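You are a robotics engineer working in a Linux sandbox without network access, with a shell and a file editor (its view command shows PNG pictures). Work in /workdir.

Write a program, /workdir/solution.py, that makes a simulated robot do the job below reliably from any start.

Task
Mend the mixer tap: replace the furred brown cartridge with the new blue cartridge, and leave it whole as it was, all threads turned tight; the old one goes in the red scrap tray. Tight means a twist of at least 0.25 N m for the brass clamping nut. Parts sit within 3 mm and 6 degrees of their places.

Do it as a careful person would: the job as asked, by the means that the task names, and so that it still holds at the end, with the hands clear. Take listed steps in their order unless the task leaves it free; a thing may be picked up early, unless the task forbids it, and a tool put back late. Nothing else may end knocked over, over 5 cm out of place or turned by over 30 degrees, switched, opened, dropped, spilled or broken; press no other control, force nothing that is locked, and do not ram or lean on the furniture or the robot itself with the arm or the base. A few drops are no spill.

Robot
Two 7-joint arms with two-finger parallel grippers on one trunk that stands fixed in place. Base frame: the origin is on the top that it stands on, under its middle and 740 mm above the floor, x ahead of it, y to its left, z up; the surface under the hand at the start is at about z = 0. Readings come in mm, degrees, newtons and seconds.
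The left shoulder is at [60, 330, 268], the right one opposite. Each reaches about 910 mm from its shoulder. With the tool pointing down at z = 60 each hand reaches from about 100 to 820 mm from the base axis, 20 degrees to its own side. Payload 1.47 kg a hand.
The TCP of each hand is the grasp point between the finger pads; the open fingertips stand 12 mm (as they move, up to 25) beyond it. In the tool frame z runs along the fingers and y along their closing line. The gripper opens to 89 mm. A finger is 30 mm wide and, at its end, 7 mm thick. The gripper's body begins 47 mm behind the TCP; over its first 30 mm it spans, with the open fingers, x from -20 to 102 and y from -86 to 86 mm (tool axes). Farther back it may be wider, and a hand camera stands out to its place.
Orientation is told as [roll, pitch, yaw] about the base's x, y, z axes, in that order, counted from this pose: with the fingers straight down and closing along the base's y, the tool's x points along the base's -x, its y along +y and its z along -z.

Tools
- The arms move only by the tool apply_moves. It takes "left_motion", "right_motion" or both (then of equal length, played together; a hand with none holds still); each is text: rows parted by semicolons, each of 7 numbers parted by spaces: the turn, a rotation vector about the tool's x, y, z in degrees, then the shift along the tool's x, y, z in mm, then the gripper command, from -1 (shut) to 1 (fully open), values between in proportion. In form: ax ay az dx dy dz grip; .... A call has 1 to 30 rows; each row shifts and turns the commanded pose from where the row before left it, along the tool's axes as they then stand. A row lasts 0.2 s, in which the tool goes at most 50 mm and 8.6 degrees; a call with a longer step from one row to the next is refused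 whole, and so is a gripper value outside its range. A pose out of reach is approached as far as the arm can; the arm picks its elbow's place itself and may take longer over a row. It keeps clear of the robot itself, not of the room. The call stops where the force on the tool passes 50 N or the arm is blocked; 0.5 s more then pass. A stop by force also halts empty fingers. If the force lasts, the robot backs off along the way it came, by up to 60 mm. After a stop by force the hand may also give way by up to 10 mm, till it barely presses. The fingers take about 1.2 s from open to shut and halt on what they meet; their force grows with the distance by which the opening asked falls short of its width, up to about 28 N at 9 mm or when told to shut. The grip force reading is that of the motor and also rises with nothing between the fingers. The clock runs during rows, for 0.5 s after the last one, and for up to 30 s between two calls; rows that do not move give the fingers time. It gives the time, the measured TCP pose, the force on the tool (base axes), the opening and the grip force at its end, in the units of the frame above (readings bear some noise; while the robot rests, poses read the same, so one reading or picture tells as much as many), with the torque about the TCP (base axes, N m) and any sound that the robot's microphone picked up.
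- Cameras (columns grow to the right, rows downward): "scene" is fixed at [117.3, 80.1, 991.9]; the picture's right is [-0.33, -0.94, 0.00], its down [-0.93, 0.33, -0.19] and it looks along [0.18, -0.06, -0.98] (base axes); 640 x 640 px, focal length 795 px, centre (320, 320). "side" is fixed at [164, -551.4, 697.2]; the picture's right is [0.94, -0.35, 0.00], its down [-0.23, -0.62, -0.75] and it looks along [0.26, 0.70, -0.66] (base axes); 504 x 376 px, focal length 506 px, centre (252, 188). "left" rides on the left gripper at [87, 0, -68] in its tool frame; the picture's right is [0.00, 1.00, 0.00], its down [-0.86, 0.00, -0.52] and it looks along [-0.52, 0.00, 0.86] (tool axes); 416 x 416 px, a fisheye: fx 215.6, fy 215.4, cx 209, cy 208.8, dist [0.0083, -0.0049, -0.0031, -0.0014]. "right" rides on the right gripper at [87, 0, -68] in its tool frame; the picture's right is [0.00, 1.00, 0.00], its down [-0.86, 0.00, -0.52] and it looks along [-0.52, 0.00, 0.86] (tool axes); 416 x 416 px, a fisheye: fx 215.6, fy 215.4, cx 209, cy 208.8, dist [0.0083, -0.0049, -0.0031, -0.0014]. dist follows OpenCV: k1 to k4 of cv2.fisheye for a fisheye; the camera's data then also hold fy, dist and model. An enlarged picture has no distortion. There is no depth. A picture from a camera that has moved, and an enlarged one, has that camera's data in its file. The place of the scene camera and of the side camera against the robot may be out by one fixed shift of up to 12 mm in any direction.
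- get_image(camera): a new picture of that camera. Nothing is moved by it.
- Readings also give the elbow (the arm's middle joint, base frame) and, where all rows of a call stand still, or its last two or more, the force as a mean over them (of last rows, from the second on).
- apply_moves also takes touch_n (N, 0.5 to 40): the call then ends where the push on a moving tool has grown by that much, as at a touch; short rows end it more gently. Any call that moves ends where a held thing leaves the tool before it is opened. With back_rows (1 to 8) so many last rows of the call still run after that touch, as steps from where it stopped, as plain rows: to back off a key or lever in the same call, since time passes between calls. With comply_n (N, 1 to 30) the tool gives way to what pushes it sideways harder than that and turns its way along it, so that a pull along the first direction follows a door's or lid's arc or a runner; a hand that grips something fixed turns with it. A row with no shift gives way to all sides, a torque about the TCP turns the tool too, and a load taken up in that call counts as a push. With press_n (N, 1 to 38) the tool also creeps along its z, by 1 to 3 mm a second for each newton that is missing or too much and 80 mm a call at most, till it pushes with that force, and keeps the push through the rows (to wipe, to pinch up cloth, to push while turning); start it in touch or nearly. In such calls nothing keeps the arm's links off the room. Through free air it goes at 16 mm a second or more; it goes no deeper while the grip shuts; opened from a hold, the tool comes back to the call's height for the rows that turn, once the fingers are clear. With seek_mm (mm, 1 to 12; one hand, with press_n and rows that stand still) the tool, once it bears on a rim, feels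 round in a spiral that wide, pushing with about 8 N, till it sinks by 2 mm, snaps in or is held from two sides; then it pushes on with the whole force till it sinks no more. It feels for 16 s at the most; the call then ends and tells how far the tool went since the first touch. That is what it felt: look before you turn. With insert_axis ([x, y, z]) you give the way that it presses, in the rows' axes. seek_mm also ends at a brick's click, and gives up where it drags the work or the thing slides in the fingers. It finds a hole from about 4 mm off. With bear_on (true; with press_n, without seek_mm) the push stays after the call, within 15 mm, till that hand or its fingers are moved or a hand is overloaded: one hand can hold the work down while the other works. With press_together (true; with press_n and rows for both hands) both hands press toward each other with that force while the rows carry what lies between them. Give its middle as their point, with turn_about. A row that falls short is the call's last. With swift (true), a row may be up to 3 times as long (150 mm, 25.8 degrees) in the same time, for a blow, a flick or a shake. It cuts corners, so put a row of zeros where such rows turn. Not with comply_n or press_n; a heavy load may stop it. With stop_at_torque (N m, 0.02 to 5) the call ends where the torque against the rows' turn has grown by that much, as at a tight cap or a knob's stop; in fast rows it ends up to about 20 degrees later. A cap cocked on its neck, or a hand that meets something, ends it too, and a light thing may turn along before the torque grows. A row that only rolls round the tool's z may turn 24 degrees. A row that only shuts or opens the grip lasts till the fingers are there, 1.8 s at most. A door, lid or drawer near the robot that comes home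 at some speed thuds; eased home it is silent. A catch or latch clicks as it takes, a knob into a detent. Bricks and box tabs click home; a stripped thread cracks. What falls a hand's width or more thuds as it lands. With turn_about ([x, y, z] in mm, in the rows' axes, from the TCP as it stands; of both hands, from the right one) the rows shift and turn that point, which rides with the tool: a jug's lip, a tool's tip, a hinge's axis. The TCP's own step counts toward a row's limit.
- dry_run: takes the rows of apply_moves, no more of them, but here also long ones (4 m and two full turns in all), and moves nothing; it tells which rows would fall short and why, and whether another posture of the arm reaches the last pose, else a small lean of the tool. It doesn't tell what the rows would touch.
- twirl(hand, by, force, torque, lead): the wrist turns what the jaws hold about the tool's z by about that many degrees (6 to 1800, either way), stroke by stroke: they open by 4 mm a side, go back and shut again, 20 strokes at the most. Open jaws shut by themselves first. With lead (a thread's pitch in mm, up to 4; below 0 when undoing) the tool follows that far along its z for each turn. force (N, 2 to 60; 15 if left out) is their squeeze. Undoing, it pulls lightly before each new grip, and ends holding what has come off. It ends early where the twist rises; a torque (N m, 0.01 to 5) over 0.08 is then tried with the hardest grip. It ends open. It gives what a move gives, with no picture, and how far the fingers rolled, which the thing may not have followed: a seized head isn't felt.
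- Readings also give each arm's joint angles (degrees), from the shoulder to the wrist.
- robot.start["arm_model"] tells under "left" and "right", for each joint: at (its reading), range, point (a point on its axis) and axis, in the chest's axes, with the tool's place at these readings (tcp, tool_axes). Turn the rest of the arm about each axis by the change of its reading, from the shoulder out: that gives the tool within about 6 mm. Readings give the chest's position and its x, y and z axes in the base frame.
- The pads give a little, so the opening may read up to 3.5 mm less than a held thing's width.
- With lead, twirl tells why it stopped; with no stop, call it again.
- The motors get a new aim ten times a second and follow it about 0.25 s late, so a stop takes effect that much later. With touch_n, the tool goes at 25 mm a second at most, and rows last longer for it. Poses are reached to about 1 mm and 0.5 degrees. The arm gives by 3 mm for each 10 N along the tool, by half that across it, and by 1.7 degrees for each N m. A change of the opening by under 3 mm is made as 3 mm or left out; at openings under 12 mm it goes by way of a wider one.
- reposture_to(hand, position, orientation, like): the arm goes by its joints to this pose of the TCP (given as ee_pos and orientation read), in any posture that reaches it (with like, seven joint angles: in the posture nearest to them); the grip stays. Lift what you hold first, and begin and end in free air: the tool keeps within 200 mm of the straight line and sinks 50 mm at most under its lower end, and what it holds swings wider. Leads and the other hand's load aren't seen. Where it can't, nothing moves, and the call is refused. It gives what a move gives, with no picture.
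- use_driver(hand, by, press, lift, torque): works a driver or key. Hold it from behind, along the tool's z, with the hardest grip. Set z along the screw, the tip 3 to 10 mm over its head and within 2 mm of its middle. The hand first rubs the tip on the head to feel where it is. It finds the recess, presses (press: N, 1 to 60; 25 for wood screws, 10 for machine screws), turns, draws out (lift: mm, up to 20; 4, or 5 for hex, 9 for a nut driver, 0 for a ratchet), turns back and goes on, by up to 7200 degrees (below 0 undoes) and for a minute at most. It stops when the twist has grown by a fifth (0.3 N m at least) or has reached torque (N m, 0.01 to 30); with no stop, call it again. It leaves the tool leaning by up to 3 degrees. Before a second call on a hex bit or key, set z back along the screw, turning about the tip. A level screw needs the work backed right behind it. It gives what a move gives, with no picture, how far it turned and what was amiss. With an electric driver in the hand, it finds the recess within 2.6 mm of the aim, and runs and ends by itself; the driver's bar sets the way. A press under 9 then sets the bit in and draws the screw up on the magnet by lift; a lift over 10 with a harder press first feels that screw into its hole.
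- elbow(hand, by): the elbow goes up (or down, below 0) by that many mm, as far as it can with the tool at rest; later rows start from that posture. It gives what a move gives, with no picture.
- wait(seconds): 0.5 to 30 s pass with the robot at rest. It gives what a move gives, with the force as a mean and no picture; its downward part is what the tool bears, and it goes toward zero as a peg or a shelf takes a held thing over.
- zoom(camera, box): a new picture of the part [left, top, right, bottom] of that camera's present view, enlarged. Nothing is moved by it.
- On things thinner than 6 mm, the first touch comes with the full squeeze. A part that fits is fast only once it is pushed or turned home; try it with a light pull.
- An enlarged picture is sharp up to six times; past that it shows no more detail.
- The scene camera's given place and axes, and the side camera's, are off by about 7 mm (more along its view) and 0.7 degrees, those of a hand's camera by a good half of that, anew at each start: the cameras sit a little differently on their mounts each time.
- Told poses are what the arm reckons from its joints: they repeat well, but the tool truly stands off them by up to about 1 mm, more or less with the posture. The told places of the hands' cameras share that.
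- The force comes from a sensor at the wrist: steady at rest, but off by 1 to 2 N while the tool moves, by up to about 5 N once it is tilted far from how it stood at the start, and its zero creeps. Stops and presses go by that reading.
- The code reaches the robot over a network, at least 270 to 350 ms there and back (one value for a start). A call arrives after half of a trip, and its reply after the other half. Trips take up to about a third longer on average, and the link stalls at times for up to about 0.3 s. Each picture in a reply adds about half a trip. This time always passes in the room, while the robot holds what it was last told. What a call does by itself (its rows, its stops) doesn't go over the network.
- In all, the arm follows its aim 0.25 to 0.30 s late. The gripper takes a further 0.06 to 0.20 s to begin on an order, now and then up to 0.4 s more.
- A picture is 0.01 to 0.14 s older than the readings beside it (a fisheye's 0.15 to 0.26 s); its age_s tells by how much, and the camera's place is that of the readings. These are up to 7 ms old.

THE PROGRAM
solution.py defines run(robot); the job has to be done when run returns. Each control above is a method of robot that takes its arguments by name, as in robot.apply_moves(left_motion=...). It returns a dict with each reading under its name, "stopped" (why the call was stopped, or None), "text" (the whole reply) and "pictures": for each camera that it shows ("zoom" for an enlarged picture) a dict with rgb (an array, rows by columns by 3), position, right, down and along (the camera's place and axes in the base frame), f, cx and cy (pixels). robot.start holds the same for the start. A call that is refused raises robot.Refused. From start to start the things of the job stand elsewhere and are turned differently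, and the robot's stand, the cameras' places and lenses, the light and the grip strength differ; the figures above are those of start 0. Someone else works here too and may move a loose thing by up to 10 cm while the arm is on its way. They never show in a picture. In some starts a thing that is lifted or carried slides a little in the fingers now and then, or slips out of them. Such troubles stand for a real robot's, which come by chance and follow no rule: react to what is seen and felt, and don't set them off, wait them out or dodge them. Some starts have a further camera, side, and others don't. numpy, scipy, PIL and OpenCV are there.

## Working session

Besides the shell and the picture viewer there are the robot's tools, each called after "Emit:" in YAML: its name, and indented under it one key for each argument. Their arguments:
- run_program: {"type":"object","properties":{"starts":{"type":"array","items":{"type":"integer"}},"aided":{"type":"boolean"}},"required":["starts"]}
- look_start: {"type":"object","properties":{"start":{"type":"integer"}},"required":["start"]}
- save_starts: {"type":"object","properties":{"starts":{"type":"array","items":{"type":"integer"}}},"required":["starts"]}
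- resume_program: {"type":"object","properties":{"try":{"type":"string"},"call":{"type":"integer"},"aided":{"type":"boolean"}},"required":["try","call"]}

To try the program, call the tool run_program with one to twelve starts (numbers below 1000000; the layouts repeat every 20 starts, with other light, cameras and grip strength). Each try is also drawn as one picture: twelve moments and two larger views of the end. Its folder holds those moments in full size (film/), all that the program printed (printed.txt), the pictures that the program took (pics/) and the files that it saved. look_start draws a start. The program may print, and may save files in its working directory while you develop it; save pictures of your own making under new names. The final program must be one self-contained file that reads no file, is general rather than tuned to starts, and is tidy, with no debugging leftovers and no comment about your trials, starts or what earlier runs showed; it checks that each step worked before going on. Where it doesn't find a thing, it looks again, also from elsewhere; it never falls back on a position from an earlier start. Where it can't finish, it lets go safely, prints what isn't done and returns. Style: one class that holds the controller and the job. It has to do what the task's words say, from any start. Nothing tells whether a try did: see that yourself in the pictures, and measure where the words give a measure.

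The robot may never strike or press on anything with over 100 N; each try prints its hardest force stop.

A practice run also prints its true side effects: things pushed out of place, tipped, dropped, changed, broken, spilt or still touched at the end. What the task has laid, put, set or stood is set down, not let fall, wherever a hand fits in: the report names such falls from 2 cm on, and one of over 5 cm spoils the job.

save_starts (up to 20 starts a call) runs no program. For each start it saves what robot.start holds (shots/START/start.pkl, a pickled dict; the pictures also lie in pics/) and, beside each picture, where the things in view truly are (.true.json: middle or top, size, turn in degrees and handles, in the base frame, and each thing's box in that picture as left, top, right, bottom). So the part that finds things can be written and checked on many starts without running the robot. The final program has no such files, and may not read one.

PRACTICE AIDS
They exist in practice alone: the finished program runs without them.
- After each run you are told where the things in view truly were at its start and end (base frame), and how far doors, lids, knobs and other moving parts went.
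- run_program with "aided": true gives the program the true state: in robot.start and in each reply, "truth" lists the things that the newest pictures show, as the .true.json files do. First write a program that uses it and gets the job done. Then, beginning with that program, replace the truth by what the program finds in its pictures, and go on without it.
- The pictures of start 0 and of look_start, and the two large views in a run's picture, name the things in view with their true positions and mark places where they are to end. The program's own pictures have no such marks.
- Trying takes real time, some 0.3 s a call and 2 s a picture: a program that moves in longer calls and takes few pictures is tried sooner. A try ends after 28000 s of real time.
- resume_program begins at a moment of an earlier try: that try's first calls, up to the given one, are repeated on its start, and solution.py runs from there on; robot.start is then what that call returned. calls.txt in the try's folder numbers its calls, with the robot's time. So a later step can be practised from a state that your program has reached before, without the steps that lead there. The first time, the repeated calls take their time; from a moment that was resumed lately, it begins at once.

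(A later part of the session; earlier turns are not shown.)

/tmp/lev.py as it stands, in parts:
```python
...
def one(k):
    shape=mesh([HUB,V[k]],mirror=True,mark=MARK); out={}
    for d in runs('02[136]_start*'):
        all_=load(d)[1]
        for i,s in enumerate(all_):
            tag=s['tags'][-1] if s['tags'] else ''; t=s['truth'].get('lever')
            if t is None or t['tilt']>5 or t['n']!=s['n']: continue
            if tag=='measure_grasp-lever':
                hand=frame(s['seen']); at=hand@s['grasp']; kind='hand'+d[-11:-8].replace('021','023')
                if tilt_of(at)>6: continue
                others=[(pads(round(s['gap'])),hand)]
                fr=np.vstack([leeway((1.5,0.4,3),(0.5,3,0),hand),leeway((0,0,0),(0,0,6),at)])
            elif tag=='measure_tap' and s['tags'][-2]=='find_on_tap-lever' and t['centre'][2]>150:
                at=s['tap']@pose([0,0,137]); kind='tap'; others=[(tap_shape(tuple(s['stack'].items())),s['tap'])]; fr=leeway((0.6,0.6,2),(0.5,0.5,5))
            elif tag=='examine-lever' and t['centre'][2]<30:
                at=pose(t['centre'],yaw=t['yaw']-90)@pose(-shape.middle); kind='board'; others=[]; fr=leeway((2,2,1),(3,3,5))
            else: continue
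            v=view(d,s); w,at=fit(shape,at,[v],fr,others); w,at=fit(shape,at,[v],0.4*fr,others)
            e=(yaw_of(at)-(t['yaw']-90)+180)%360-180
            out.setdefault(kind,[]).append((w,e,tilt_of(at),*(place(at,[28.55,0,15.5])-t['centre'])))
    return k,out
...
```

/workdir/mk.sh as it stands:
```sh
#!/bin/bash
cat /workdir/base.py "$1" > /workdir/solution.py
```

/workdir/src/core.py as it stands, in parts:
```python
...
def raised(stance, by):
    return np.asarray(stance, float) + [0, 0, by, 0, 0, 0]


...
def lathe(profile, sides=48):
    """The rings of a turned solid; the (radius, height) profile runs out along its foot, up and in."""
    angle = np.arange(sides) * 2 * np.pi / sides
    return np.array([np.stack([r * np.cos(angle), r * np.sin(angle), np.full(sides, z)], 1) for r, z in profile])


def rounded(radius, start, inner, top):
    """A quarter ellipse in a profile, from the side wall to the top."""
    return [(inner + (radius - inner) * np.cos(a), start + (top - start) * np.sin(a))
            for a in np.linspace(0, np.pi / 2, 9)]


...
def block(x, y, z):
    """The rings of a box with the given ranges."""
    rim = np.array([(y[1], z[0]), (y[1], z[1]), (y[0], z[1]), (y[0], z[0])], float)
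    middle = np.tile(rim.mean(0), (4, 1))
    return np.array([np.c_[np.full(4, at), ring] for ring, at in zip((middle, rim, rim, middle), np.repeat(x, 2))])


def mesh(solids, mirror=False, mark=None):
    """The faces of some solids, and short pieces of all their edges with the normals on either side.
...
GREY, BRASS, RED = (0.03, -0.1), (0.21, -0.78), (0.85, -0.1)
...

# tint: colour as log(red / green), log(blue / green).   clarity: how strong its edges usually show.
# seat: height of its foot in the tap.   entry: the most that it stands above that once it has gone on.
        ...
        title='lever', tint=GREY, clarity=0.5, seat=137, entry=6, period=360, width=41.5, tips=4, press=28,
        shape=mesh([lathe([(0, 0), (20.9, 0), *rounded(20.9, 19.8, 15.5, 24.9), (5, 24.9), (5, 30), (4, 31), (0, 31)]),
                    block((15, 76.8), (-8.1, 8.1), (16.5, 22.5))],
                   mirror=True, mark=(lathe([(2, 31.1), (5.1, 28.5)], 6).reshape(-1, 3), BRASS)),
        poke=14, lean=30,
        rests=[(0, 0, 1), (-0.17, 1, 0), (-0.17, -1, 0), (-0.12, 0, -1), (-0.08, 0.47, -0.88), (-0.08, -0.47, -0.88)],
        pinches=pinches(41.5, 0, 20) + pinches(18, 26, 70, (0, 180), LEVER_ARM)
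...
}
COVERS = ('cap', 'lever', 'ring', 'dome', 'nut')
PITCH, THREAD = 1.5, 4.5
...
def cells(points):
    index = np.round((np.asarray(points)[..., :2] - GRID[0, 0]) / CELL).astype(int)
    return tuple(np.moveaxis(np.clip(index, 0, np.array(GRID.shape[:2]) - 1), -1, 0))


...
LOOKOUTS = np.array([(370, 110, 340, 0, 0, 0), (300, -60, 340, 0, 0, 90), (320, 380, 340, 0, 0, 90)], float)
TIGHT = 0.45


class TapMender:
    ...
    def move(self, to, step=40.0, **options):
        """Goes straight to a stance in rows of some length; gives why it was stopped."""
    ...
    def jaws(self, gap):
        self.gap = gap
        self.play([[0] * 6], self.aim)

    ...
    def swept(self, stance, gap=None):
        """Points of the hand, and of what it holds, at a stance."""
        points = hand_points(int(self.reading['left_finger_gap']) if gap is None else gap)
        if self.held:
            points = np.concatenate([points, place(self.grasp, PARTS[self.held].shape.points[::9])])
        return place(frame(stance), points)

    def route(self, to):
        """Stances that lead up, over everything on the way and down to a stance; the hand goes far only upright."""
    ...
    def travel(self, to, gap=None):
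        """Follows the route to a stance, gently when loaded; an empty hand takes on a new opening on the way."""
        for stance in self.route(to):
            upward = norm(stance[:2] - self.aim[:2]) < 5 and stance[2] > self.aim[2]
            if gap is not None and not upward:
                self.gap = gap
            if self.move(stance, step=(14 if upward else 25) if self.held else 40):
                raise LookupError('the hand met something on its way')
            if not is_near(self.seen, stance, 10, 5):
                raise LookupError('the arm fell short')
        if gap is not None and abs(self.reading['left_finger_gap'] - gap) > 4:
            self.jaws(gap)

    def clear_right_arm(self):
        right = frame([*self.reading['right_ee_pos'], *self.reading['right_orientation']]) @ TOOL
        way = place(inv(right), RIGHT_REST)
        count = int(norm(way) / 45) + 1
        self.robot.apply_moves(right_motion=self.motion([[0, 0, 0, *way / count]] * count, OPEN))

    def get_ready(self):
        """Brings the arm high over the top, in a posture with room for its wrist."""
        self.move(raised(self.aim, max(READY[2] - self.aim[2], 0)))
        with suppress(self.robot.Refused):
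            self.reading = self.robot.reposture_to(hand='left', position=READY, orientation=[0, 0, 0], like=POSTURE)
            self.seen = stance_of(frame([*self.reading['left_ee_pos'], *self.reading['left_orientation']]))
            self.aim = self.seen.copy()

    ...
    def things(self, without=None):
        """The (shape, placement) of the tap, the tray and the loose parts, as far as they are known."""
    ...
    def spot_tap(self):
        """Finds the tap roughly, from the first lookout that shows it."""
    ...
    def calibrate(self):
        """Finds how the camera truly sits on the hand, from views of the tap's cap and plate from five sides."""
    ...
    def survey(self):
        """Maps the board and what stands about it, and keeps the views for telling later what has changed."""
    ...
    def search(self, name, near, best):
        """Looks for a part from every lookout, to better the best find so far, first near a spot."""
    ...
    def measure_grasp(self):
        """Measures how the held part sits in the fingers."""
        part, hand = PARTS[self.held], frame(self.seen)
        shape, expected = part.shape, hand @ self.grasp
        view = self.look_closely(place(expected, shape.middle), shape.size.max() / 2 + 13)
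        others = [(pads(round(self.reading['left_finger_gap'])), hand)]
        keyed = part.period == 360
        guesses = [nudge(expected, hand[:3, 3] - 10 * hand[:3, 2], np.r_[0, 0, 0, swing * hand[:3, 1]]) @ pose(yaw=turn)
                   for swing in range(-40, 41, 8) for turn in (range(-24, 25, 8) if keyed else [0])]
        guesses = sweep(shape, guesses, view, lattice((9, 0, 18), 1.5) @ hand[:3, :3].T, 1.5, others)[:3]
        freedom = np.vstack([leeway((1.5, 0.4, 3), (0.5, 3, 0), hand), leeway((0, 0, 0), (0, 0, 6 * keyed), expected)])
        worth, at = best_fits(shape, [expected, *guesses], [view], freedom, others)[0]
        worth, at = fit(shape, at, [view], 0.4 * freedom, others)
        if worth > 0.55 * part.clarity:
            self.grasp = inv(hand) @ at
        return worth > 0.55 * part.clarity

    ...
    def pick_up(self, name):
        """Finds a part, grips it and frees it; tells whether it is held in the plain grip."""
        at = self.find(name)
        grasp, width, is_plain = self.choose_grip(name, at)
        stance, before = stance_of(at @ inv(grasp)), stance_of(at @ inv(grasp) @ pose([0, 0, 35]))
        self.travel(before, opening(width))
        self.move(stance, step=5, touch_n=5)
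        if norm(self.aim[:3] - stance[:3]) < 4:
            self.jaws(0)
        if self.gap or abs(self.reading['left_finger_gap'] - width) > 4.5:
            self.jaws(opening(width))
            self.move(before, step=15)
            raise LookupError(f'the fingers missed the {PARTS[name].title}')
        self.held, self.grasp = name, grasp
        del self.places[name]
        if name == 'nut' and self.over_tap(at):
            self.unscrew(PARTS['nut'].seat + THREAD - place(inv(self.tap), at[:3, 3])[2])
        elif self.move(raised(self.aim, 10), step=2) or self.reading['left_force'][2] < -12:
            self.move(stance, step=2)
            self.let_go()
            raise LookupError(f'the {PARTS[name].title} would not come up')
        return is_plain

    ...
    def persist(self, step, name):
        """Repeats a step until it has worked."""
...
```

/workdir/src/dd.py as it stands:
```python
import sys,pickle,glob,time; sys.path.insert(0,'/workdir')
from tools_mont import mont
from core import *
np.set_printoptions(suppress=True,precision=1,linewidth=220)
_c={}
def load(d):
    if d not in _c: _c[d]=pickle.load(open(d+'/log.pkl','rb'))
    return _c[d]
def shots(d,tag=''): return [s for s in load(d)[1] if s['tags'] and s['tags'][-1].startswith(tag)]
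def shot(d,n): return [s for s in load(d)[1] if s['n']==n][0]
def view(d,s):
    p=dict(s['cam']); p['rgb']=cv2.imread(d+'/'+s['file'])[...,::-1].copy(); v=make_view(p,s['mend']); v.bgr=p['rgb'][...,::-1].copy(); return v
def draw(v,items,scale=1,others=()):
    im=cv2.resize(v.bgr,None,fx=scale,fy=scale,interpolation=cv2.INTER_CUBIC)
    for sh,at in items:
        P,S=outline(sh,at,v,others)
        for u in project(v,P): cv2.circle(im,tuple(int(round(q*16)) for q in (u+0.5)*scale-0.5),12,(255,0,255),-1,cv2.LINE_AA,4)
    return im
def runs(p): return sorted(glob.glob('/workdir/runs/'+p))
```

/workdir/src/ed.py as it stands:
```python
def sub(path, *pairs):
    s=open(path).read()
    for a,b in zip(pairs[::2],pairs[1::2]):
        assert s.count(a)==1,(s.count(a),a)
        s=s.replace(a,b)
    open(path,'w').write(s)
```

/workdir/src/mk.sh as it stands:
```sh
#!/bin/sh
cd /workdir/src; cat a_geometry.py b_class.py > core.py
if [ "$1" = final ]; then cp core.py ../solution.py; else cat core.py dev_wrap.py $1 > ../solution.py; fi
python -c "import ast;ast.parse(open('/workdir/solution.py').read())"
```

```bash
cd /workdir/src; python - <<'E'
from ed import sub
sub('b_class.py', '''        """Follows the route to a stance, gently when loaded; an empty hand takes on a new opening on the way."""
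        for stance in self.route(to):
''', '''        """Follows the route to a stance: gently when loaded, and by touch down among the loose things.

        An empty hand takes on a new opening on the way."""
        depth = max(LOOSE_TOP - self.swept(to, gap)[:, 2].min(), 0)
        for stance in self.route(raised(to, depth)):
''', '''            self.jaws(gap)

    def clear_right_arm''', '''            self.jaws(gap)
        if depth and self.move(to, step=5, touch_n=5):
            points, unknown = self.swept(self.aim), np.zeros_like(self.ground)
            unknown[cells(points[points[:, 2] < LOOSE_TOP])] = LOOSE_TOP
            self.ground = np.maximum(self.ground, cv2.dilate(unknown, np.ones((7, 7))))
            raise LookupError('the hand met something on its way down')

    def clear_right_arm''',
"TIGHT = 0.45\n", "LOOSE_TOP = 92\nTIGHT = 0.45\n",
"self.move(raised(self.aim, 10), step=2) or", "self.move(raised(self.aim, 22), step=2) or",
"        shape, expected = part.shape, hand @ self.grasp\n", "        shape, expected = NEAR_LEVER if self.held == 'lever' else part.shape, hand @ self.grasp\n")
sub('a_geometry.py', '''        shape=mesh([lathe([(0, 0), (20.9, 0), *rounded(20.9, 19.8, 15.5, 24.9), (5, 24.9), (5, 30), (4, 31), (0, 31)]),
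                    block((15, 76.8), (-8.1, 8.1), (16.5, 22.5))],
                   mirror=True, mark=(lathe([(2, 31.1), (5.1, 28.5)], 6).reshape(-1, 3), BRASS)),
        poke=14, lean=30,
''', '''        shape=lever(block((15, 76.8), (-8.1, 8.1), (16.5, 22.5))), poke=14, lean=30,
''', '''# tint: colour as log''', '''def lever(arm):
    hub = lathe([(0, 0), (20.9, 0), *rounded(20.9, 19.8, 15.5, 24.9), (5, 24.9), (5, 30), (4, 31), (0, 31)])
    return mesh([hub, arm], mirror=True, mark=(lathe([(2, 31.1), (5.1, 28.5)], 6).reshape(-1, 3), BRASS))


# tint: colour as log''',
'''COVERS = (''', '''# Only from near does the lever's arm show out to its rounded edges.
NEAR_LEVER = lever(block((15, 78), (-9, 9), (16, 23)))
COVERS = (''')
E
cat > m_test3.py <<'E'

def MAIN(job):
    job.clear_right_arm(); job.get_ready(); job.spot_tap(); job.calibrate(); job.survey()
    job.persist(job.take_off, 'cap')
    job.persist(job.find, 'new')
    for k in range(3):
        job.persist(job.take_off, 'lever')
        job.persist(job.put_on, 'lever')
    job.persist(job.unseat, 'lever')
    job.persist(job.put_on, 'lever')
    job.persist(job.put_on, 'cap')
E
./mk.sh m_test3.py; awk 'length>120{print FILENAME": "FNR}' core.py
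```

```text
(no output)
```

Emit:
run_program:
  starts: [22,29,47]
  aided: true

```text
start 22: the program ran to its end; ended at 454 s after 274 calls; force stops 0; side effects: none; picture: runs/027_start22/film.png
truly, at the start (base frame, mm): new blue cartridge middle [308.0, 26.0, 49.0], turned 30.0 degrees; yellow limit ring middle [305.0, 185.0, 129.0], turned -90.0 degrees; chrome dome cover middle [305.0, 185.0, 102.0], turned -90.0 degrees; chrome tap lever middle [276.0, 185.0, 152.0], turned -90.0 degrees; black lever cap middle [305.0, 185.0, 169.0], turned -90.0 degrees; red scrap tray top [181.0, -19.0, 12.0], turned -62.0 degrees; tap leaflet middle [598.0, 186.0, 133.0], turned -90.0 degrees; tap body middle [281.0, 185.0, 52.0], turned -90.0 degrees; tap service board middle [340.0, 185.0, 5.0], turned -90.0 degrees; teal work t-shirt middle [361.0, 644.0, 46.0], its own corners (two of the hem, then the upper outer ends) [[404.0, 742.0, 2.0], [385.0, 710.0, 1.0], [321.0, 740.0, 31.0], [336.0, 740.0, 4.0]], the middle of its top edge [339.0, 585.0, 79.0], 12% lying open; red scrap tray middle [179.0, -19.0, 23.0], turned -62.0 degrees; orange towel middle [342.0, -270.0, 23.0], its own corners [[318.0, -314.0, 3.0], [451.0, -385.0, 11.0], [455.0, -319.0, 25.0], [205.0, -258.0, 3.0]], 26% lying open
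truly, at the end (base frame, mm): new blue cartridge middle [308.0, 25.0, 49.0], turned 30.0 degrees; yellow limit ring middle [305.0, 186.0, 129.0], turned -89.0 degrees; chrome dome cover middle [306.0, 185.0, 102.0], turned -89.0 degrees; chrome tap lever middle [277.0, 186.0, 152.0], turned -90.0 degrees; black lever cap middle [306.0, 185.0, 169.0], turned -89.0 degrees; red scrap tray top [180.0, -19.0, 12.0], turned -62.0 degrees; tap body middle [282.0, 185.0, 52.0], turned -89.0 degrees; tap service board middle [340.0, 185.0, 5.0], turned -90.0 degrees; red scrap tray middle [179.0, -19.0, 23.0], turned -62.0 degrees; tap leaflet middle [598.0, 186.0, 133.0], turned -90.0 degrees; orange towel middle [342.0, -270.0, 23.0], its own corners [[318.0, -314.0, 3.0], [451.0, -385.0, 11.0], [455.0, -319.0, 25.0], [205.0, -258.0, 3.0]], 26% lying open
Trying again: the hand met something on its way down.

start 29: the program ran to its end; ended at 432 s after 246 calls; force stops 0; side effects: none; picture: runs/027_start29/film.png
truly, at the start (base frame, mm): new blue cartridge middle [202.0, -35.0, 49.0], turned 48.0 degrees; yellow limit ring middle [305.0, 135.0, 129.0], turned -90.0 degrees; chrome dome cover middle [305.0, 135.0, 102.0], turned -90.0 degrees; chrome tap lever middle [276.0, 135.0, 152.0], turned -90.0 degrees; black lever cap middle [305.0, 135.0, 169.0], turned -90.0 degrees; red scrap tray top [330.0, -127.0, 14.0], turned -90.0 degrees; red scrap tray middle [330.0, -127.0, 25.0], turned -90.0 degrees; tap body middle [281.0, 135.0, 52.0], turned -90.0 degrees; orange towel middle [342.0, -319.0, 23.0], its own corners [[318.0, -363.0, 3.0], [451.0, -435.0, 11.0], [455.0, -369.0, 25.0], [205.0, -308.0, 3.0]], 26% lying open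; tap leaflet middle [597.0, 104.0, 133.0], turned -91.0 degrees; tap service board middle [340.0, 135.0, 5.0], turned -90.0 degrees
truly, at the end (base frame, mm): new blue cartridge middle [202.0, -35.0, 49.0], turned 48.0 degrees; yellow limit ring middle [305.0, 136.0, 129.0], turned -90.0 degrees; chrome dome cover middle [305.0, 135.0, 102.0], turned -90.0 degrees; chrome tap lever middle [277.0, 135.0, 152.0], turned -89.0 degrees; black lever cap middle [305.0, 135.0, 169.0], turned -86.0 degrees; red scrap tray top [330.0, -127.0, 14.0], turned -90.0 degrees; tap body middle [282.0, 135.0, 52.0], turned -90.0 degrees; tap service board middle [340.0, 135.0, 5.0], turned -90.0 degrees; tap leaflet middle [597.0, 104.0, 133.0], turned -91.0 degrees; red scrap tray middle [330.0, -127.0, 25.0], turned -90.0 degrees; orange towel middle [342.0, -319.0, 23.0], its own corners [[318.0, -363.0, 3.0], [451.0, -435.0, 11.0], [455.0, -369.0, 25.0], [205.0, -308.0, 3.0]], 26% lying open

start 47: the program ran to its end; ended at 903 s after 554 calls; force stops 0; side effects: none; picture: runs/027_start47/film.png
truly, at the start (base frame, mm): new blue cartridge middle [278.0, -66.0, 49.0], turned -102.0 degrees; yellow limit ring middle [255.0, 85.0, 129.0], turned -90.0 degrees; chrome dome cover middle [255.0, 85.0, 102.0], turned -90.0 degrees; chrome tap lever middle [226.0, 85.0, 152.0], turned -90.0 degrees; black lever cap middle [255.0, 85.0, 169.0], turned -90.0 degrees; red scrap tray top [174.0, -88.0, 14.0], turned -33.0 degrees; red scrap tray middle [174.0, -88.0, 25.0], turned -33.0 degrees; tap body middle [231.0, 85.0, 52.0], turned -90.0 degrees; tap leaflet middle [562.0, 137.0, 133.0], turned -91.0 degrees; tap service board middle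 [290.0, 85.0, 5.0], turned -90.0 degrees; orange towel middle [292.0, -369.0, 23.0], its own corners [[268.0, -413.0, 3.0], [401.0, -485.0, 11.0], [405.0, -419.0, 25.0], [155.0, -358.0, 3.0]], 26% lying open
truly, at the end (base frame, mm): new blue cartridge middle [278.0, -66.0, 49.0], turned -102.0 degrees; yellow limit ring middle [255.0, 86.0, 129.0], turned -89.0 degrees; chrome dome cover middle [256.0, 86.0, 102.0], turned -89.0 degrees; chrome tap lever middle [227.0, 85.0, 152.0], turned -89.0 degrees; black lever cap middle [256.0, 86.0, 169.0], turned 45.0 degrees; furred brown cartridge middle [254.0, 86.0, 113.0], turned -89.0 degrees; red scrap tray top [163.0, -63.0, 14.0], turned -49.0 degrees; tap body middle [232.0, 85.0, 52.0], turned -89.0 degrees; tap service board middle [290.0, 85.0, 5.0], turned -90.0 degrees; red scrap tray middle [163.0, -63.0, 25.0], turned -49.0 degrees; tap leaflet middle [562.0, 137.0, 133.0], turned -91.0 degrees; orange towel middle [292.0, -369.0, 23.0], its own corners [[268.0, -413.0, 3.0], [401.0, -485.0, 11.0], [405.0, -419.0, 25.0], [155.0, -358.0, 3.0]], 26% lying open
Trying again: the hand met something on its way down.
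Trying again: the fingers missed the lever cap.
Trying again: the lever slipped out of the fingers.
Trying again: the fingers missed the lever.
Trying again: the lever cap slipped out of the fingers.
Trying again: there is no room to set the lever cap down.
Trying again: there is no room to set the lever cap down.
Trying again: there is no room to set the lever cap down.
Trying again: there is no room to set the lever cap down.
Trying again: there is no room to set the lever cap down.
```

```bash
cd /workdir; grep -h "measure_grasp lever" runs/027_start*/log.txt | grep -o "tilt [0-9.]* yaw -\?[0-9]* at.*" | sed 's/at.*ERR//; s/age.*//' | tr '\n' ';'; echo; grep -v -E "measure_tap|get_ready" runs/027_start47/log.txt | cut -c1-210 | awk '$1>=225' | head -120
```

```text
tilt 0.9 yaw 180  [ 1.5  3.  -1.5] yaw 1 truetilt 1 ;tilt 3.1 yaw -180  [0.8 0.5 1.6] yaw 0 truetilt 0 ;tilt 1.7 yaw -180  [0.7 2.5 1.4] yaw 0 truetilt 2 ;tilt 0.4 yaw 180  [ 0.4  1.2 -0.3] yaw -1 truetilt 0 ;tilt 2.0 yaw -180  [0.8 2.8 2. ] yaw 1 truetilt 6 ;tilt 0.3 yaw 180  [ 1.4  0.8 -0.6] yaw -1 truetilt 0 ;tilt 1.0 yaw -179  [ 2.4 -0.1 -0.7] yaw 1 truetilt 2 ;tilt 1.0 yaw 179  [ 2.  -0.1  0. ] yaw -0 truetilt 1 ;tilt 0.3 yaw 178  [ 1.4 -0.2  0.3] yaw -0 truetilt 0 ;tilt 1.2 yaw 179  [ 1.6 -0.7  0.3] yaw -1 truetilt 1 ;tilt 0.2 yaw 178  [ 1.  -0.8  0. ] yaw -1 truetilt 0 ;tilt 2.0 yaw 179  [ 2.1 -1.  -0.6] yaw -0 truetilt 1 ;tilt 0.3 yaw 180  [ 0.7 -0.8  0.1] yaw -1 truetilt 1 ;tilt 1.3 yaw 179  [ 1.3 -0.8  0.4] yaw -1 truetilt 2 ;tilt 0.6 yaw -180  [ 2.5  2.3 -2.2] yaw 0 truetilt 1 ;tilt 2.3 yaw 177  [ 1.2 -0.3 -1.4] yaw 1 truetilt 3 ;tilt 1.1 yaw -180  [ 2.3  2.3 -1.9] yaw 1 truetilt 1 ;tilt 0.5 yaw 179  [ 1.8  1.1 -1.9] yaw -1 truetilt 0 ;tilt 1.1 yaw -180  [ 2.4  2.2 -2.1] yaw 1 truetilt 1 ;tilt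 0.8 yaw 179  [ 1.6  0.6 -1.5] yaw -0 truetilt 2 ;tilt 1.7 yaw -180  [1.  0.3 1.3] yaw -0 truetilt 2 ;
 231      examine lever spot [ 281.9 -150.9] w 0.64 at [ 279.9 -153.3   25.5] tilt 0 | ERR [-0.1 -0.3 -0.5] yaw 1 truetilt 0 age 0 (2.7s)
 232      choose_grip lever plain True width 41.5 stance [ 299.  -133.    38.4    0.     0.    46.8] (0.0s)
 234    . {'touch_n': 5} [299.4, -133.5, 72.7] [0.0, 0.0, 46.8] F [0.4, 0.3, 0.4] Tz 0.0 gap 57.7  
 235    . {'touch_n': 5} [298.9, -133.2, 37.6] [0.0, 0.0, 46.8] F [0.3, 0.1, -0.2] Tz 0.01 gap 57.7  
 237      enter lever t 388.0
 238      . {} [299.0, -133.1, 199.9] [-0.2, 0.1, 46.8] F [0.0, 0.2, 0.6] Tz 0.01 gap 22.6 the held thing left the tool; the comman 
 240      !! enter lever LookupError('the lever slipped out of the fingers')
 240    !! put_on lever LookupError('the lever slipped out of the fingers')
 242    put_on lever t 399.0
 253      examine lever spot [ 279.9 -153.5] w 0.36 at [195.9 -68.   30.1] tilt 164 | ERR [-147.1   -5.     4.1] yaw -121 truetilt 0 age 0 (5.2s)
 254      choose_grip lever plain False width 41.5 stance [225.2 -81.1  61.5  -4.4   6.  222. ] lean (7.17016883683495, array([-20.,  75.])) (0.4s)
 256    . {'touch_n': 5} [223.8, -84.8, 96.3] [-4.6, 6.1, -137.9] F [0.4, 0.5, 0.2] Tz 0.01 gap 57.7  
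 257    . {'touch_n': 5} [224.5, -80.2, 61.4] [-4.6, 6.1, -137.9] F [0.6, 0.0, 0.5] Tz 0.02 gap 57.7  
 260    !! put_on lever LookupError('the fingers missed the lever')
 262    put_on lever t 438.6
 272      examine lever spot [195.9 -68. ] w 0.31 at [ 195.9 -104.1   28.5] tilt 151 | ERR [-147.1  -41.1    2.5] yaw -45 truetilt 0 age 0 (7.2s)
 272      search lever t 459.8
 281        examine lever spot [ 204. -126.] w 0.27 at [212.1 -97.6  55.3] tilt 175 | ERR [-130.9  -34.6   29.3] yaw -47 truetilt 0 age 0 (4.9s)
 287        examine lever spot [334. -68.] w 0.65 at [342.8 -60.2  22.7] tilt 3 | ERR [-0.2  2.8 -3.3] yaw 1 truetilt 0 age 0 (2.6s)
 288      choose_grip lever plain True width 41.5 stance [343.9 -32.1  35.3   3.    0.7  89. ] (0.4s)
 291    . {'touch_n': 5} [345.9, -31.5, 70.0] [3.0, 0.6, 89.1] F [0.7, 0.0, 0.6] Tz 0.01 gap 58.1  
 292    . {'touch_n': 5} [344.0, -31.4, 34.3] [3.0, 0.6, 89.1] F [0.2, 0.0, 0.8] Tz 0.01 gap 58.1  
 294      enter lever t 501.8
 297        measure_grasp lever True w 0.74 rel [ -2.1   0.2 -26.5] tilt 0.8 yaw 179 at [223.6  86.6 207.5] tilt 1 | ERR [ 1.6  0.6 -1.5] yaw -0 truetilt 2 age 0 (0.5s)
 301      . {'touch_n': 4} [257.1, 85.0, 174.9] [0.7, 0.2, 2.1] F [1.8, 1.0, 0.1] Tz 0.01 gap 41.7 the force on the tool changed by as much 
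 302      . {'press_n': 7, 'comply_n': 2} [257.7, 85.5, 169.7] [0.6, 0.1, 2.1] F [3.7, 0.6, 0.5] Tz 0.0 gap 41.7  
 303      . {'touch_n': 4} [257.7, 85.7, 163.7] [0.6, 0.1, 2.1] F [1.3, 0.1, 1.0] Tz 0.01 gap 41.7 the force on the tool changed by as much 
 304    . {'press_n': 28} [258.9, 85.8, 157.3] [0.2, 0.3, 2.2] F [-2.2, 9.4, 23.0] Tz 0.01 gap 41.7  ['heard: snap']
 309        find_on_tap lever w 0.68 rel [ -0.7  -0.1 136. ] at [227.5  85.2 151.2] tilt 1 | ERR [ 0.5  0.2 -0.8] yaw 0 truetilt 0 age 0 (0.6s)
 309      misfit lever -1.0 true [137.0, 168.0] (0.6s)
 309    put_on lever t 526.0
 310      find_on_tap lever w 0.68 rel [ -0.6  -0.  136.1] at [227.5  85.2 151.3] tilt 1 | ERR [ 0.5  0.2 -0.7] yaw 0 truetilt 0 age 0 (0.6s)
 311      choose_grip lever plain True width 41.5 stance [255.7  85.8 163.7   0.    1.    1.3] (0.0s)
 313    . {'touch_n': 5} [255.7, 85.2, 163.3] [0.1, 1.1, 1.1] F [0.3, 0.4, 0.9] Tz 0.02 gap 58.5  
 315    . {} [255.8, 84.8, 185.5] [0.1, 1.0, 1.0] F [0.0, 0.2, -0.4] Tz 0.02 gap 41.7  ['heard: pop']
 315      enter lever t 537.7
 318        measure_grasp lever True w 0.74 rel [ -0.5   0.4 -27.1] tilt 1.7 yaw -180 at [227.   86.3 208.3] tilt 2 | ERR [1.  0.3 1.3] yaw -0 truetilt 2 age 0 (0.5s)
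 322      . {'touch_n': 4} [254.7, 85.8, 165.6] [-0.2, -1.4, 0.6] F [0.6, 0.2, 1.3] Tz 0.02 gap 41.7 the force on the tool changed by as much 
 323    . {'press_n': 28} [256.4, 85.9, 158.9] [-0.1, -2.2, 0.7] F [-2.3, 11.9, 24.3] Tz 0.02 gap 41.7  ['heard: snap']
 328        find_on_tap lever w 0.68 rel [ -0.6   0.1 136.3] at [227.5  85.6 151.4] tilt 1 | ERR [ 0.5  0.6 -0.6] yaw -0 truetilt 0 age 0 (0.5s)
 328      misfit lever -0.7 true [137.0, 168.0] (0.5s)
 328    put_on cap t 555.9
 335      examine cap spot [363.9 197.5] w 0.80 at [363.3 196.9  17. ] tilt 0 | ERR [ 0.3 -0.1  0. ] yaw 0 truetilt 0 age 0 (0.9s)
 336      choose_grip cap plain True width 19 stance [363.3 196.9  38.2   0.    0.   -2.7] (0.0s)
 339    . {'touch_n': 5} [363.2, 196.6, 73.4] [0.1, 0.0, -2.9] F [0.8, 0.2, 0.2] Tz 0.03 gap 34.3  
 340    . {'touch_n': 5} [363.4, 197.0, 37.8] [0.1, 0.0, -2.9] F [0.1, 0.3, 0.4] Tz 0.02 gap 34.3  
 342      enter cap t 580.3
 343      . {} [363.4, 196.5, 183.6] [0.0, -0.1, -2.9] F [0.5, 0.4, 0.4] Tz 0.02 gap 0.0 the held thing left the tool; the comman ['heard: thud']
 345      !! enter cap LookupError('the lever cap slipped out of the fingers')
 345    !! put_on cap LookupError('the lever cap slipped out of the fingers')
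 347    put_on cap t 590.5
 356      examine cap spot [363.4 196.5] w 0.66 at [397.  199.   14.2] tilt 173 | ERR [ 1.   0.  -2.8] yaw 0 truetilt 180 age 0 (1.2s)
 357      choose_grip cap plain False width 19 stance [399.2 206.3  40.5   5.  -11.6 234.9] lean (8.01165877200112, array([ 0., 70.])) (0.3s)
 359    . {'touch_n': 5} [400.8, 213.4, 74.0] [4.9, -11.3, -125.1] F [0.8, 0.3, 0.9] Tz 0.0 gap 34.3  
 360    . {'touch_n': 5} [399.6, 205.9, 40.3] [5.0, -11.3, -125.2] F [1.0, 0.0, 0.9] Tz 0.0 gap 34.3  
 362      set_down cap t 616.7
 366        !! landing cap LookupError('there is no room to set the lever cap down')
 366      !! set_down cap LookupError('there is no room to set the lever cap down')
 366    !! put_on cap LookupError('there is no room to set the lever cap down')
 366    set_down cap t 616.7
 370      !! landing cap LookupError('there is no room to set the lever cap down')
 370    !! set_down cap LookupError('there is no room to set the lever cap down')
 371  . {'touch_n': 3} [400.0, 205.7, 39.7] [5.0, -11.3, -125.2] F [0.9, 0.2, 1.3] Tz 0.01 gap 18.7 the force on the tool changed by as much 
 375    put_on cap t 632.5
 381      examine cap spot [397.9 198.6] w 0.80 at [397.  198.5  17. ] tilt 180 | ERR [-0.   0.5  0. ] yaw 0 truetilt 180 age 0 (0.9s)
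 382      choose_grip cap plain False width 19 stance [382.1 199.4  39.9   0.3 -12.5  -3.9] lean (7.054087856714599, array([-10.,  70.])) (0.3s)
 384    . {'touch_n': 5} [375.3, 200.6, 73.5] [0.5, -12.3, -4.3] F [0.6, 0.3, 0.1] Tz 0.02 gap 34.7  
 385    . {'touch_n': 5} [382.6, 199.8, 39.5] [0.6, -12.3, -4.3] F [0.4, 0.1, -0.1] Tz 0.02 gap 34.7  
 387      set_down cap t 657.2
 390        !! landing cap LookupError('there is no room to set the lever cap down')
 390      !! set_down cap LookupError('there is no room to set the lever cap down')
 390    !! put_on cap LookupError('there is no room to set the lever cap down')
 390    set_down cap t 657.2
 393      !! landing cap LookupError('there is no room to set the lever cap down')
 393    !! set_down cap LookupError('there is no room to set the lever cap down')
 394  . {'touch_n': 3} [382.7, 200.0, 39.1] [0.2, -12.8, -4.2] F [-0.1, 0.4, 1.8] Tz 0.03 gap 18.3 the force on the tool changed by as much 
 398    put_on cap t 668.5
 404      examine cap spot [397.7 199. ] w 0.77 at [397.4 199.3  17. ] tilt 180 | ERR [-0.6  0.3  0. ] yaw 0 truetilt 180 age 0 (0.8s)
 405      choose_grip cap plain False width 19 stance [403.2 186.3  40.6  -0.2 -15.9 114.8] lean (6.609131819767983, array([ 0., 70.])) (0.3s)
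 407    . {'touch_n': 5} [406.6, 177.1, 74.0] [-0.2, -15.8, 114.9] F [0.1, 0.6, 0.4] Tz 0.03 gap 34.3  
 408    . {'touch_n': 5} [403.0, 186.5, 39.7] [-0.2, -15.9, 114.9] F [0.1, 0.9, 0.2] Tz 0.05 gap 34.3  
 410      set_down cap t 688.8
 415        !! landing cap LookupError('there is no room to set the lever cap down')
 415      !! set_down cap LookupError('there is no room to set the lever cap down')
 415    !! put_on cap LookupError('there is no room to set the lever cap down')
 415    set_down cap t 688.8
 420      !! landing cap LookupError('there is no room to set the lever cap down')
 420    !! set_down cap LookupError('there is no room to set the lever cap down')
 421  . {'touch_n': 3} [403.0, 185.9, 40.3] [-0.2, -15.8, 114.9] F [0.2, 0.4, 1.2] Tz 0.05 gap 18.7 the force on the tool changed by as much 
 425    put_on cap t 703.1
 431      examine cap spot [397.1 198.8] w 0.80 at [397.3 198.8  17. ] tilt 180 | ERR [0.3 0.8 0. ] yaw 0 truetilt 180 age 0 (0.8s)
 432      choose_grip cap plain False width 19 stance [398.4 210.8  39.   -0.  -10.8 264.5] lean (7.496741496377431, array([ 0., 70.])) (0.3s)
 434    . {'touch_n': 5} [399.1, 217.8, 72.9] [0.0, -10.9, -95.7] F [0.3, 0.3, 0.8] Tz 0.02 gap 34.7  
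 435    . {'touch_n': 5} [398.3, 212.0, 39.2] [0.0, -10.8, -95.7] F [0.5, 0.6, 0.4] Tz 0.02 gap 34.7  
 437      set_down cap t 725.6
 444        !! landing cap LookupError('there is no room to set the lever cap down')
 444      !! set_down cap LookupError('there is no room to set the lever cap down')
 444    !! put_on cap LookupError('there is no room to set the lever cap down')
 444    set_down cap t 725.6
 451      !! landing cap LookupError('there is no room to set the lever cap down')
 451    !! set_down cap LookupError('there is no room to set the lever cap down')
 452  . {'touch_n': 3} [398.4, 212.5, 39.1] [0.0, -10.8, -95.7] F [0.0, 0.2, 1.1] Tz 0.02 gap 18.3 the force on the tool changed by as much 
 456    put_on cap t 743.7
 462      examine cap spot [397.2 200.6] w 0.80 at [396.8 198.9  17.1] tilt 180 | ERR [-0.2 -0.1  0.1] yaw 0 truetilt 180 age 0 (0.8s)
 463      choose_grip cap plain False width 19 stance [389.5 214.7  40.    0.1 -13.  294.4] lean (6.832162096471931, array([-20.,  70.])) (0.3s)
 465    . {'touch_n': 5} [385.8, 222.2, 74.5] [0.1, -12.7, -65.7] F [0.4, 0.5, 0.6] Tz 0.0 gap 34.7  
 466    . {'touch_n': 5} [389.7, 214.6, 39.9] [0.1, -12.7, -65.7] F [0.2, 0.1, 0.3] Tz 0.01 gap 34.7  
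 468      set_down cap t 768.4
 472        landing cap [377.7  83.1  39.4 -20.   70.  255. ] (0.1s)
 477        measure_grasp cap True w 0.75 rel [ 12.8   0.2 -20.8] tilt 167.4 yaw 61 at [374.1 104.7 115.6] tilt 96 | ERR [0.1 0.7 0.6] yaw 0 truetilt 96 age 0 (0.2s)
 482        !! landing cap LookupError('there is no room to set the lever cap down')
 482      !! set_down cap LookupError('there is no room to set the lever cap down')
 482    !! put_on cap LookupError('there is no room to set the lever cap down')
 482    set_down cap t 778.2
 487      !! landing cap LookupError('there is no room to set the lever cap down')
 487    !! set_down cap LookupError('there is no room to set the lever cap down')
 488  . {'touch_n': 3} [377.9, 83.4, 39.6] [-20.1, 70.0, -105.1] F [0.9, 1.3, 0.5] Tz 0.18 gap 18.7 the force on the tool changed by as much 
 492    put_on cap t 799.4
 498      examine cap spot [374.3 105.7] w 0.77 at [374.2 103.7  19.6] tilt 91 | ERR [ 0.2  0.7 -0.4] yaw 0 truetilt 91 age 0 (0.9s)
 499      choose_grip cap plain False width 19 stance [372.  110.9  44.8   3.8   7.9 274.8] lean (2.648691056322185, array([ 0., 70.])) (0.2s)
```

```bash
cd /workdir/src; sed -i "s/^V={.*/V={'cur':P.shape.solids[1],'b9':block((15,78),(-9,9),(16,23))}/; s/02\[136\]_start/02[1367]_start/; s/if tilt_of(at)>6: continue/if tilt_of(at)>6 or abs(yaw_of(s['grasp']))<150 or t['centre'][2]<180: continue/; s/.replace('021','023')/.replace('021','023').replace('026','027')/; s/elif tag=='measure_tap' and/elif 0 and/; s/elif tag=='examine-lever' and/elif 0 and/" /tmp/lev.py; OMP_NUM_THREADS=1 timeout 560 python /tmp/lev.py
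cd /workdir; python - <<'E'
import re,glob,numpy as np
R={}
for f in glob.glob('runs/0[12][0-9]_start*/log.txt'):
    if f[5:8]<'018': continue
    for l in open(f):
        m=re.search(r'examine (\w+) spot .* w ([\d.]+) at .* tilt (\d+) \| ERR \[(.*?)\] yaw (-?\d+) truetilt (\d+) age (\d+)',l)
        if m and int(m[7])==0:
            e=np.linalg.norm([float(x) for x in m[4].split()])
            kind='true' if e<7 and abs(int(m[3])-int(m[6]))<25 else 'near' if e<30 else 'false'
            R.setdefault((m[1],kind),[]).append(float(m[2]))
        elif m: R.setdefault((m[1],'unseen'),[]).append(float(m[2]))
for k in sorted(R): v=sorted(R[k]); print(k,len(v),v[:9],'..',v[-5:] if len(v)>9 else '')
E
```

```text
cur hand023 19 w 0.65 min 0.56  yaw rms 1.74 max 5.0 tilt 1.0 [-0.63 -0.18  1.11] [0.42 1.18 0.36]
cur hand027 15 w 0.74 min 0.68  yaw rms 1.18 max 1.8 tilt 1.5 [ 0.34 -0.6   0.65] [1.1  0.78 1.15]
b9 hand023 19 w 0.65 min 0.60  yaw rms 1.09 max 3.6 tilt 1.0 [-0.7  -0.07  1.19] [0.46 0.75 0.39]
b9 hand027 15 w 0.75 min 0.68  yaw rms 0.65 max 1.2 tilt 0.8 [ 0.58 -0.07  0.04] [0.85 0.69 1.13]
('cap', 'false') 30 [0.06, 0.08, 0.12, 0.13, 0.13, 0.15, 0.18, 0.18, 0.18] .. [0.41, 0.46, 0.52, 0.57, 0.61]
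('cap', 'near') 11 [0.2, 0.22, 0.23, 0.24, 0.25, 0.27, 0.31, 0.34, 0.34] .. [0.31, 0.34, 0.34, 0.34, 0.38]
('cap', 'true') 63 [0.43, 0.49, 0.53, 0.53, 0.54, 0.56, 0.56, 0.56, 0.6] .. [0.81, 0.81, 0.81, 0.82, 0.84]
('dome', 'near') 2 [0.19, 0.38] .. 
('dome', 'true') 38 [0.28, 0.37, 0.39, 0.43, 0.43, 0.45, 0.45, 0.45, 0.45] .. [0.56, 0.57, 0.57, 0.6, 0.62]
('lever', 'false') 6 [0.27, 0.31, 0.31, 0.35, 0.36, 0.42] .. 
('lever', 'near') 3 [0.44, 0.48, 0.52] .. 
('lever', 'true') 54 [0.45, 0.47, 0.47, 0.47, 0.49, 0.52, 0.55, 0.55, 0.55] .. [0.65, 0.65, 0.65, 0.66, 0.66]
('new', 'false') 1 [0.34] .. 
('new', 'true') 91 [0.53, 0.55, 0.56, 0.58, 0.58, 0.6, 0.6, 0.61, 0.61] .. [0.87, 0.88, 0.88, 0.89, 0.89]
('nut', 'false') 28 [0.1, 0.12, 0.15, 0.15, 0.17, 0.18, 0.18, 0.18, 0.19] .. [0.28, 0.28, 0.3, 0.32, 0.33]
('nut', 'true') 53 [0.39, 0.4, 0.43, 0.44, 0.45, 0.46, 0.48, 0.48, 0.48] .. [0.71, 0.71, 0.72, 0.74, 0.74]
('old', 'true') 46 [0.64, 0.65, 0.66, 0.66, 0.66, 0.67, 0.68, 0.69, 0.71] .. [0.85, 0.85, 0.86, 0.87, 0.89]
('ring', 'true') 24 [0.51, 0.54, 0.57, 0.6, 0.62, 0.63, 0.63, 0.63, 0.65] .. [0.7, 0.71, 0.72, 0.72, 0.73]
```

```bash
cd /workdir; python - <<'E'
import re,glob,numpy as np
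for f in sorted(glob.glob('runs/0[12][0-9]_start*/log.txt')):
    if f[5:8]<'018': continue
    for l in open(f):
        m=re.search(r'examine (\w+) spot .* w ([\d.]+) at .* tilt (\d+) \| ERR \[(.*?)\] yaw (-?\d+) truetilt (\d+) age (\d+)',l)
        if m and int(m[7])==0:
            e=np.linalg.norm([float(x) for x in m[4].split()])
            if not(e<7 and abs(int(m[3])-int(m[6]))<25) and float(m[2])>0.37: print(f[5:16],' '.join(l.split())[:150])
E
```

```text
019_start7/ 361 examine lever spot [356. 232.] w 0.44 at [341.1 252.6 27.2] tilt 153 | ERR [1.1 1.6 1.2] yaw 5 truetilt 0 age 0 (3.0s)
020_start10 469 examine dome spot [402. 92.] w 0.38 at [389. 88.3 40.1] tilt 24 | ERR [2. 0.3 2.1] yaw 0 truetilt 161 age 0 (1.4s)
020_start11 121 examine lever spot [373.7 240.8] w 0.48 at [365.4 197.1 20.6] tilt 171 | ERR [ 0.4 4.1 -5.4] yaw -1 truetilt 0 age 0 (3.2s)
020_start11 143 examine lever spot [366. 197.6] w 0.52 at [332.1 205.9 23.2] tilt 88 | ERR [ -1.9 0.9 -10.8] yaw 0 truetilt 88 age 0 (3.8s)
020_start3/ 223 examine cap spot [12. 10.] w 0.57 at [-15. 30.6 45.9] tilt 86 | ERR [-364. 116.6 28.9] yaw 0 truetilt 180 age 0 (1.3s)
020_start3/ 343 examine cap spot [-4. 44.] w 0.61 at [35.9 25. 12.2] tilt 93 | ERR [-313.1 111. -4.8] yaw 0 truetilt 180 age 0 (1.4s)
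020_start3/ 407 examine cap spot [220. 104.] w 0.52 at [222.4 90.6 39.4] tilt 90 | ERR [-126.6 176.6 22.4] yaw 0 truetilt 180 age 0 (1.1s)
020_start3/ 1075 examine cap spot [232. 38.] w 0.46 at [268.4 72.3 29.8] tilt 74 | ERR [-80.6 158.3 12.8] yaw 0 truetilt 180 age 0 (1.1s)
020_start4/ 327 examine lever spot [410.1 26.4] w 0.42 at [453.6 56.1 25.5] tilt 0 | ERR [ 26.6 -36.9 -0.5] yaw 101 truetilt 0 age 0 (3.2s)
026_start22 384 examine cap spot [234. 272.] w 0.41 at [291.6 204.6 25.6] tilt 122 | ERR [-41.4 165.6 8.6] yaw 0 truetilt 0 age 0 (1.9s)
026_start22 549 examine cap spot [290. 54.] w 0.38 at [362.6 38. 17.9] tilt 6 | ERR [29.6 -1. 0.9] yaw 0 truetilt 0 age 0 (1.8s)
```

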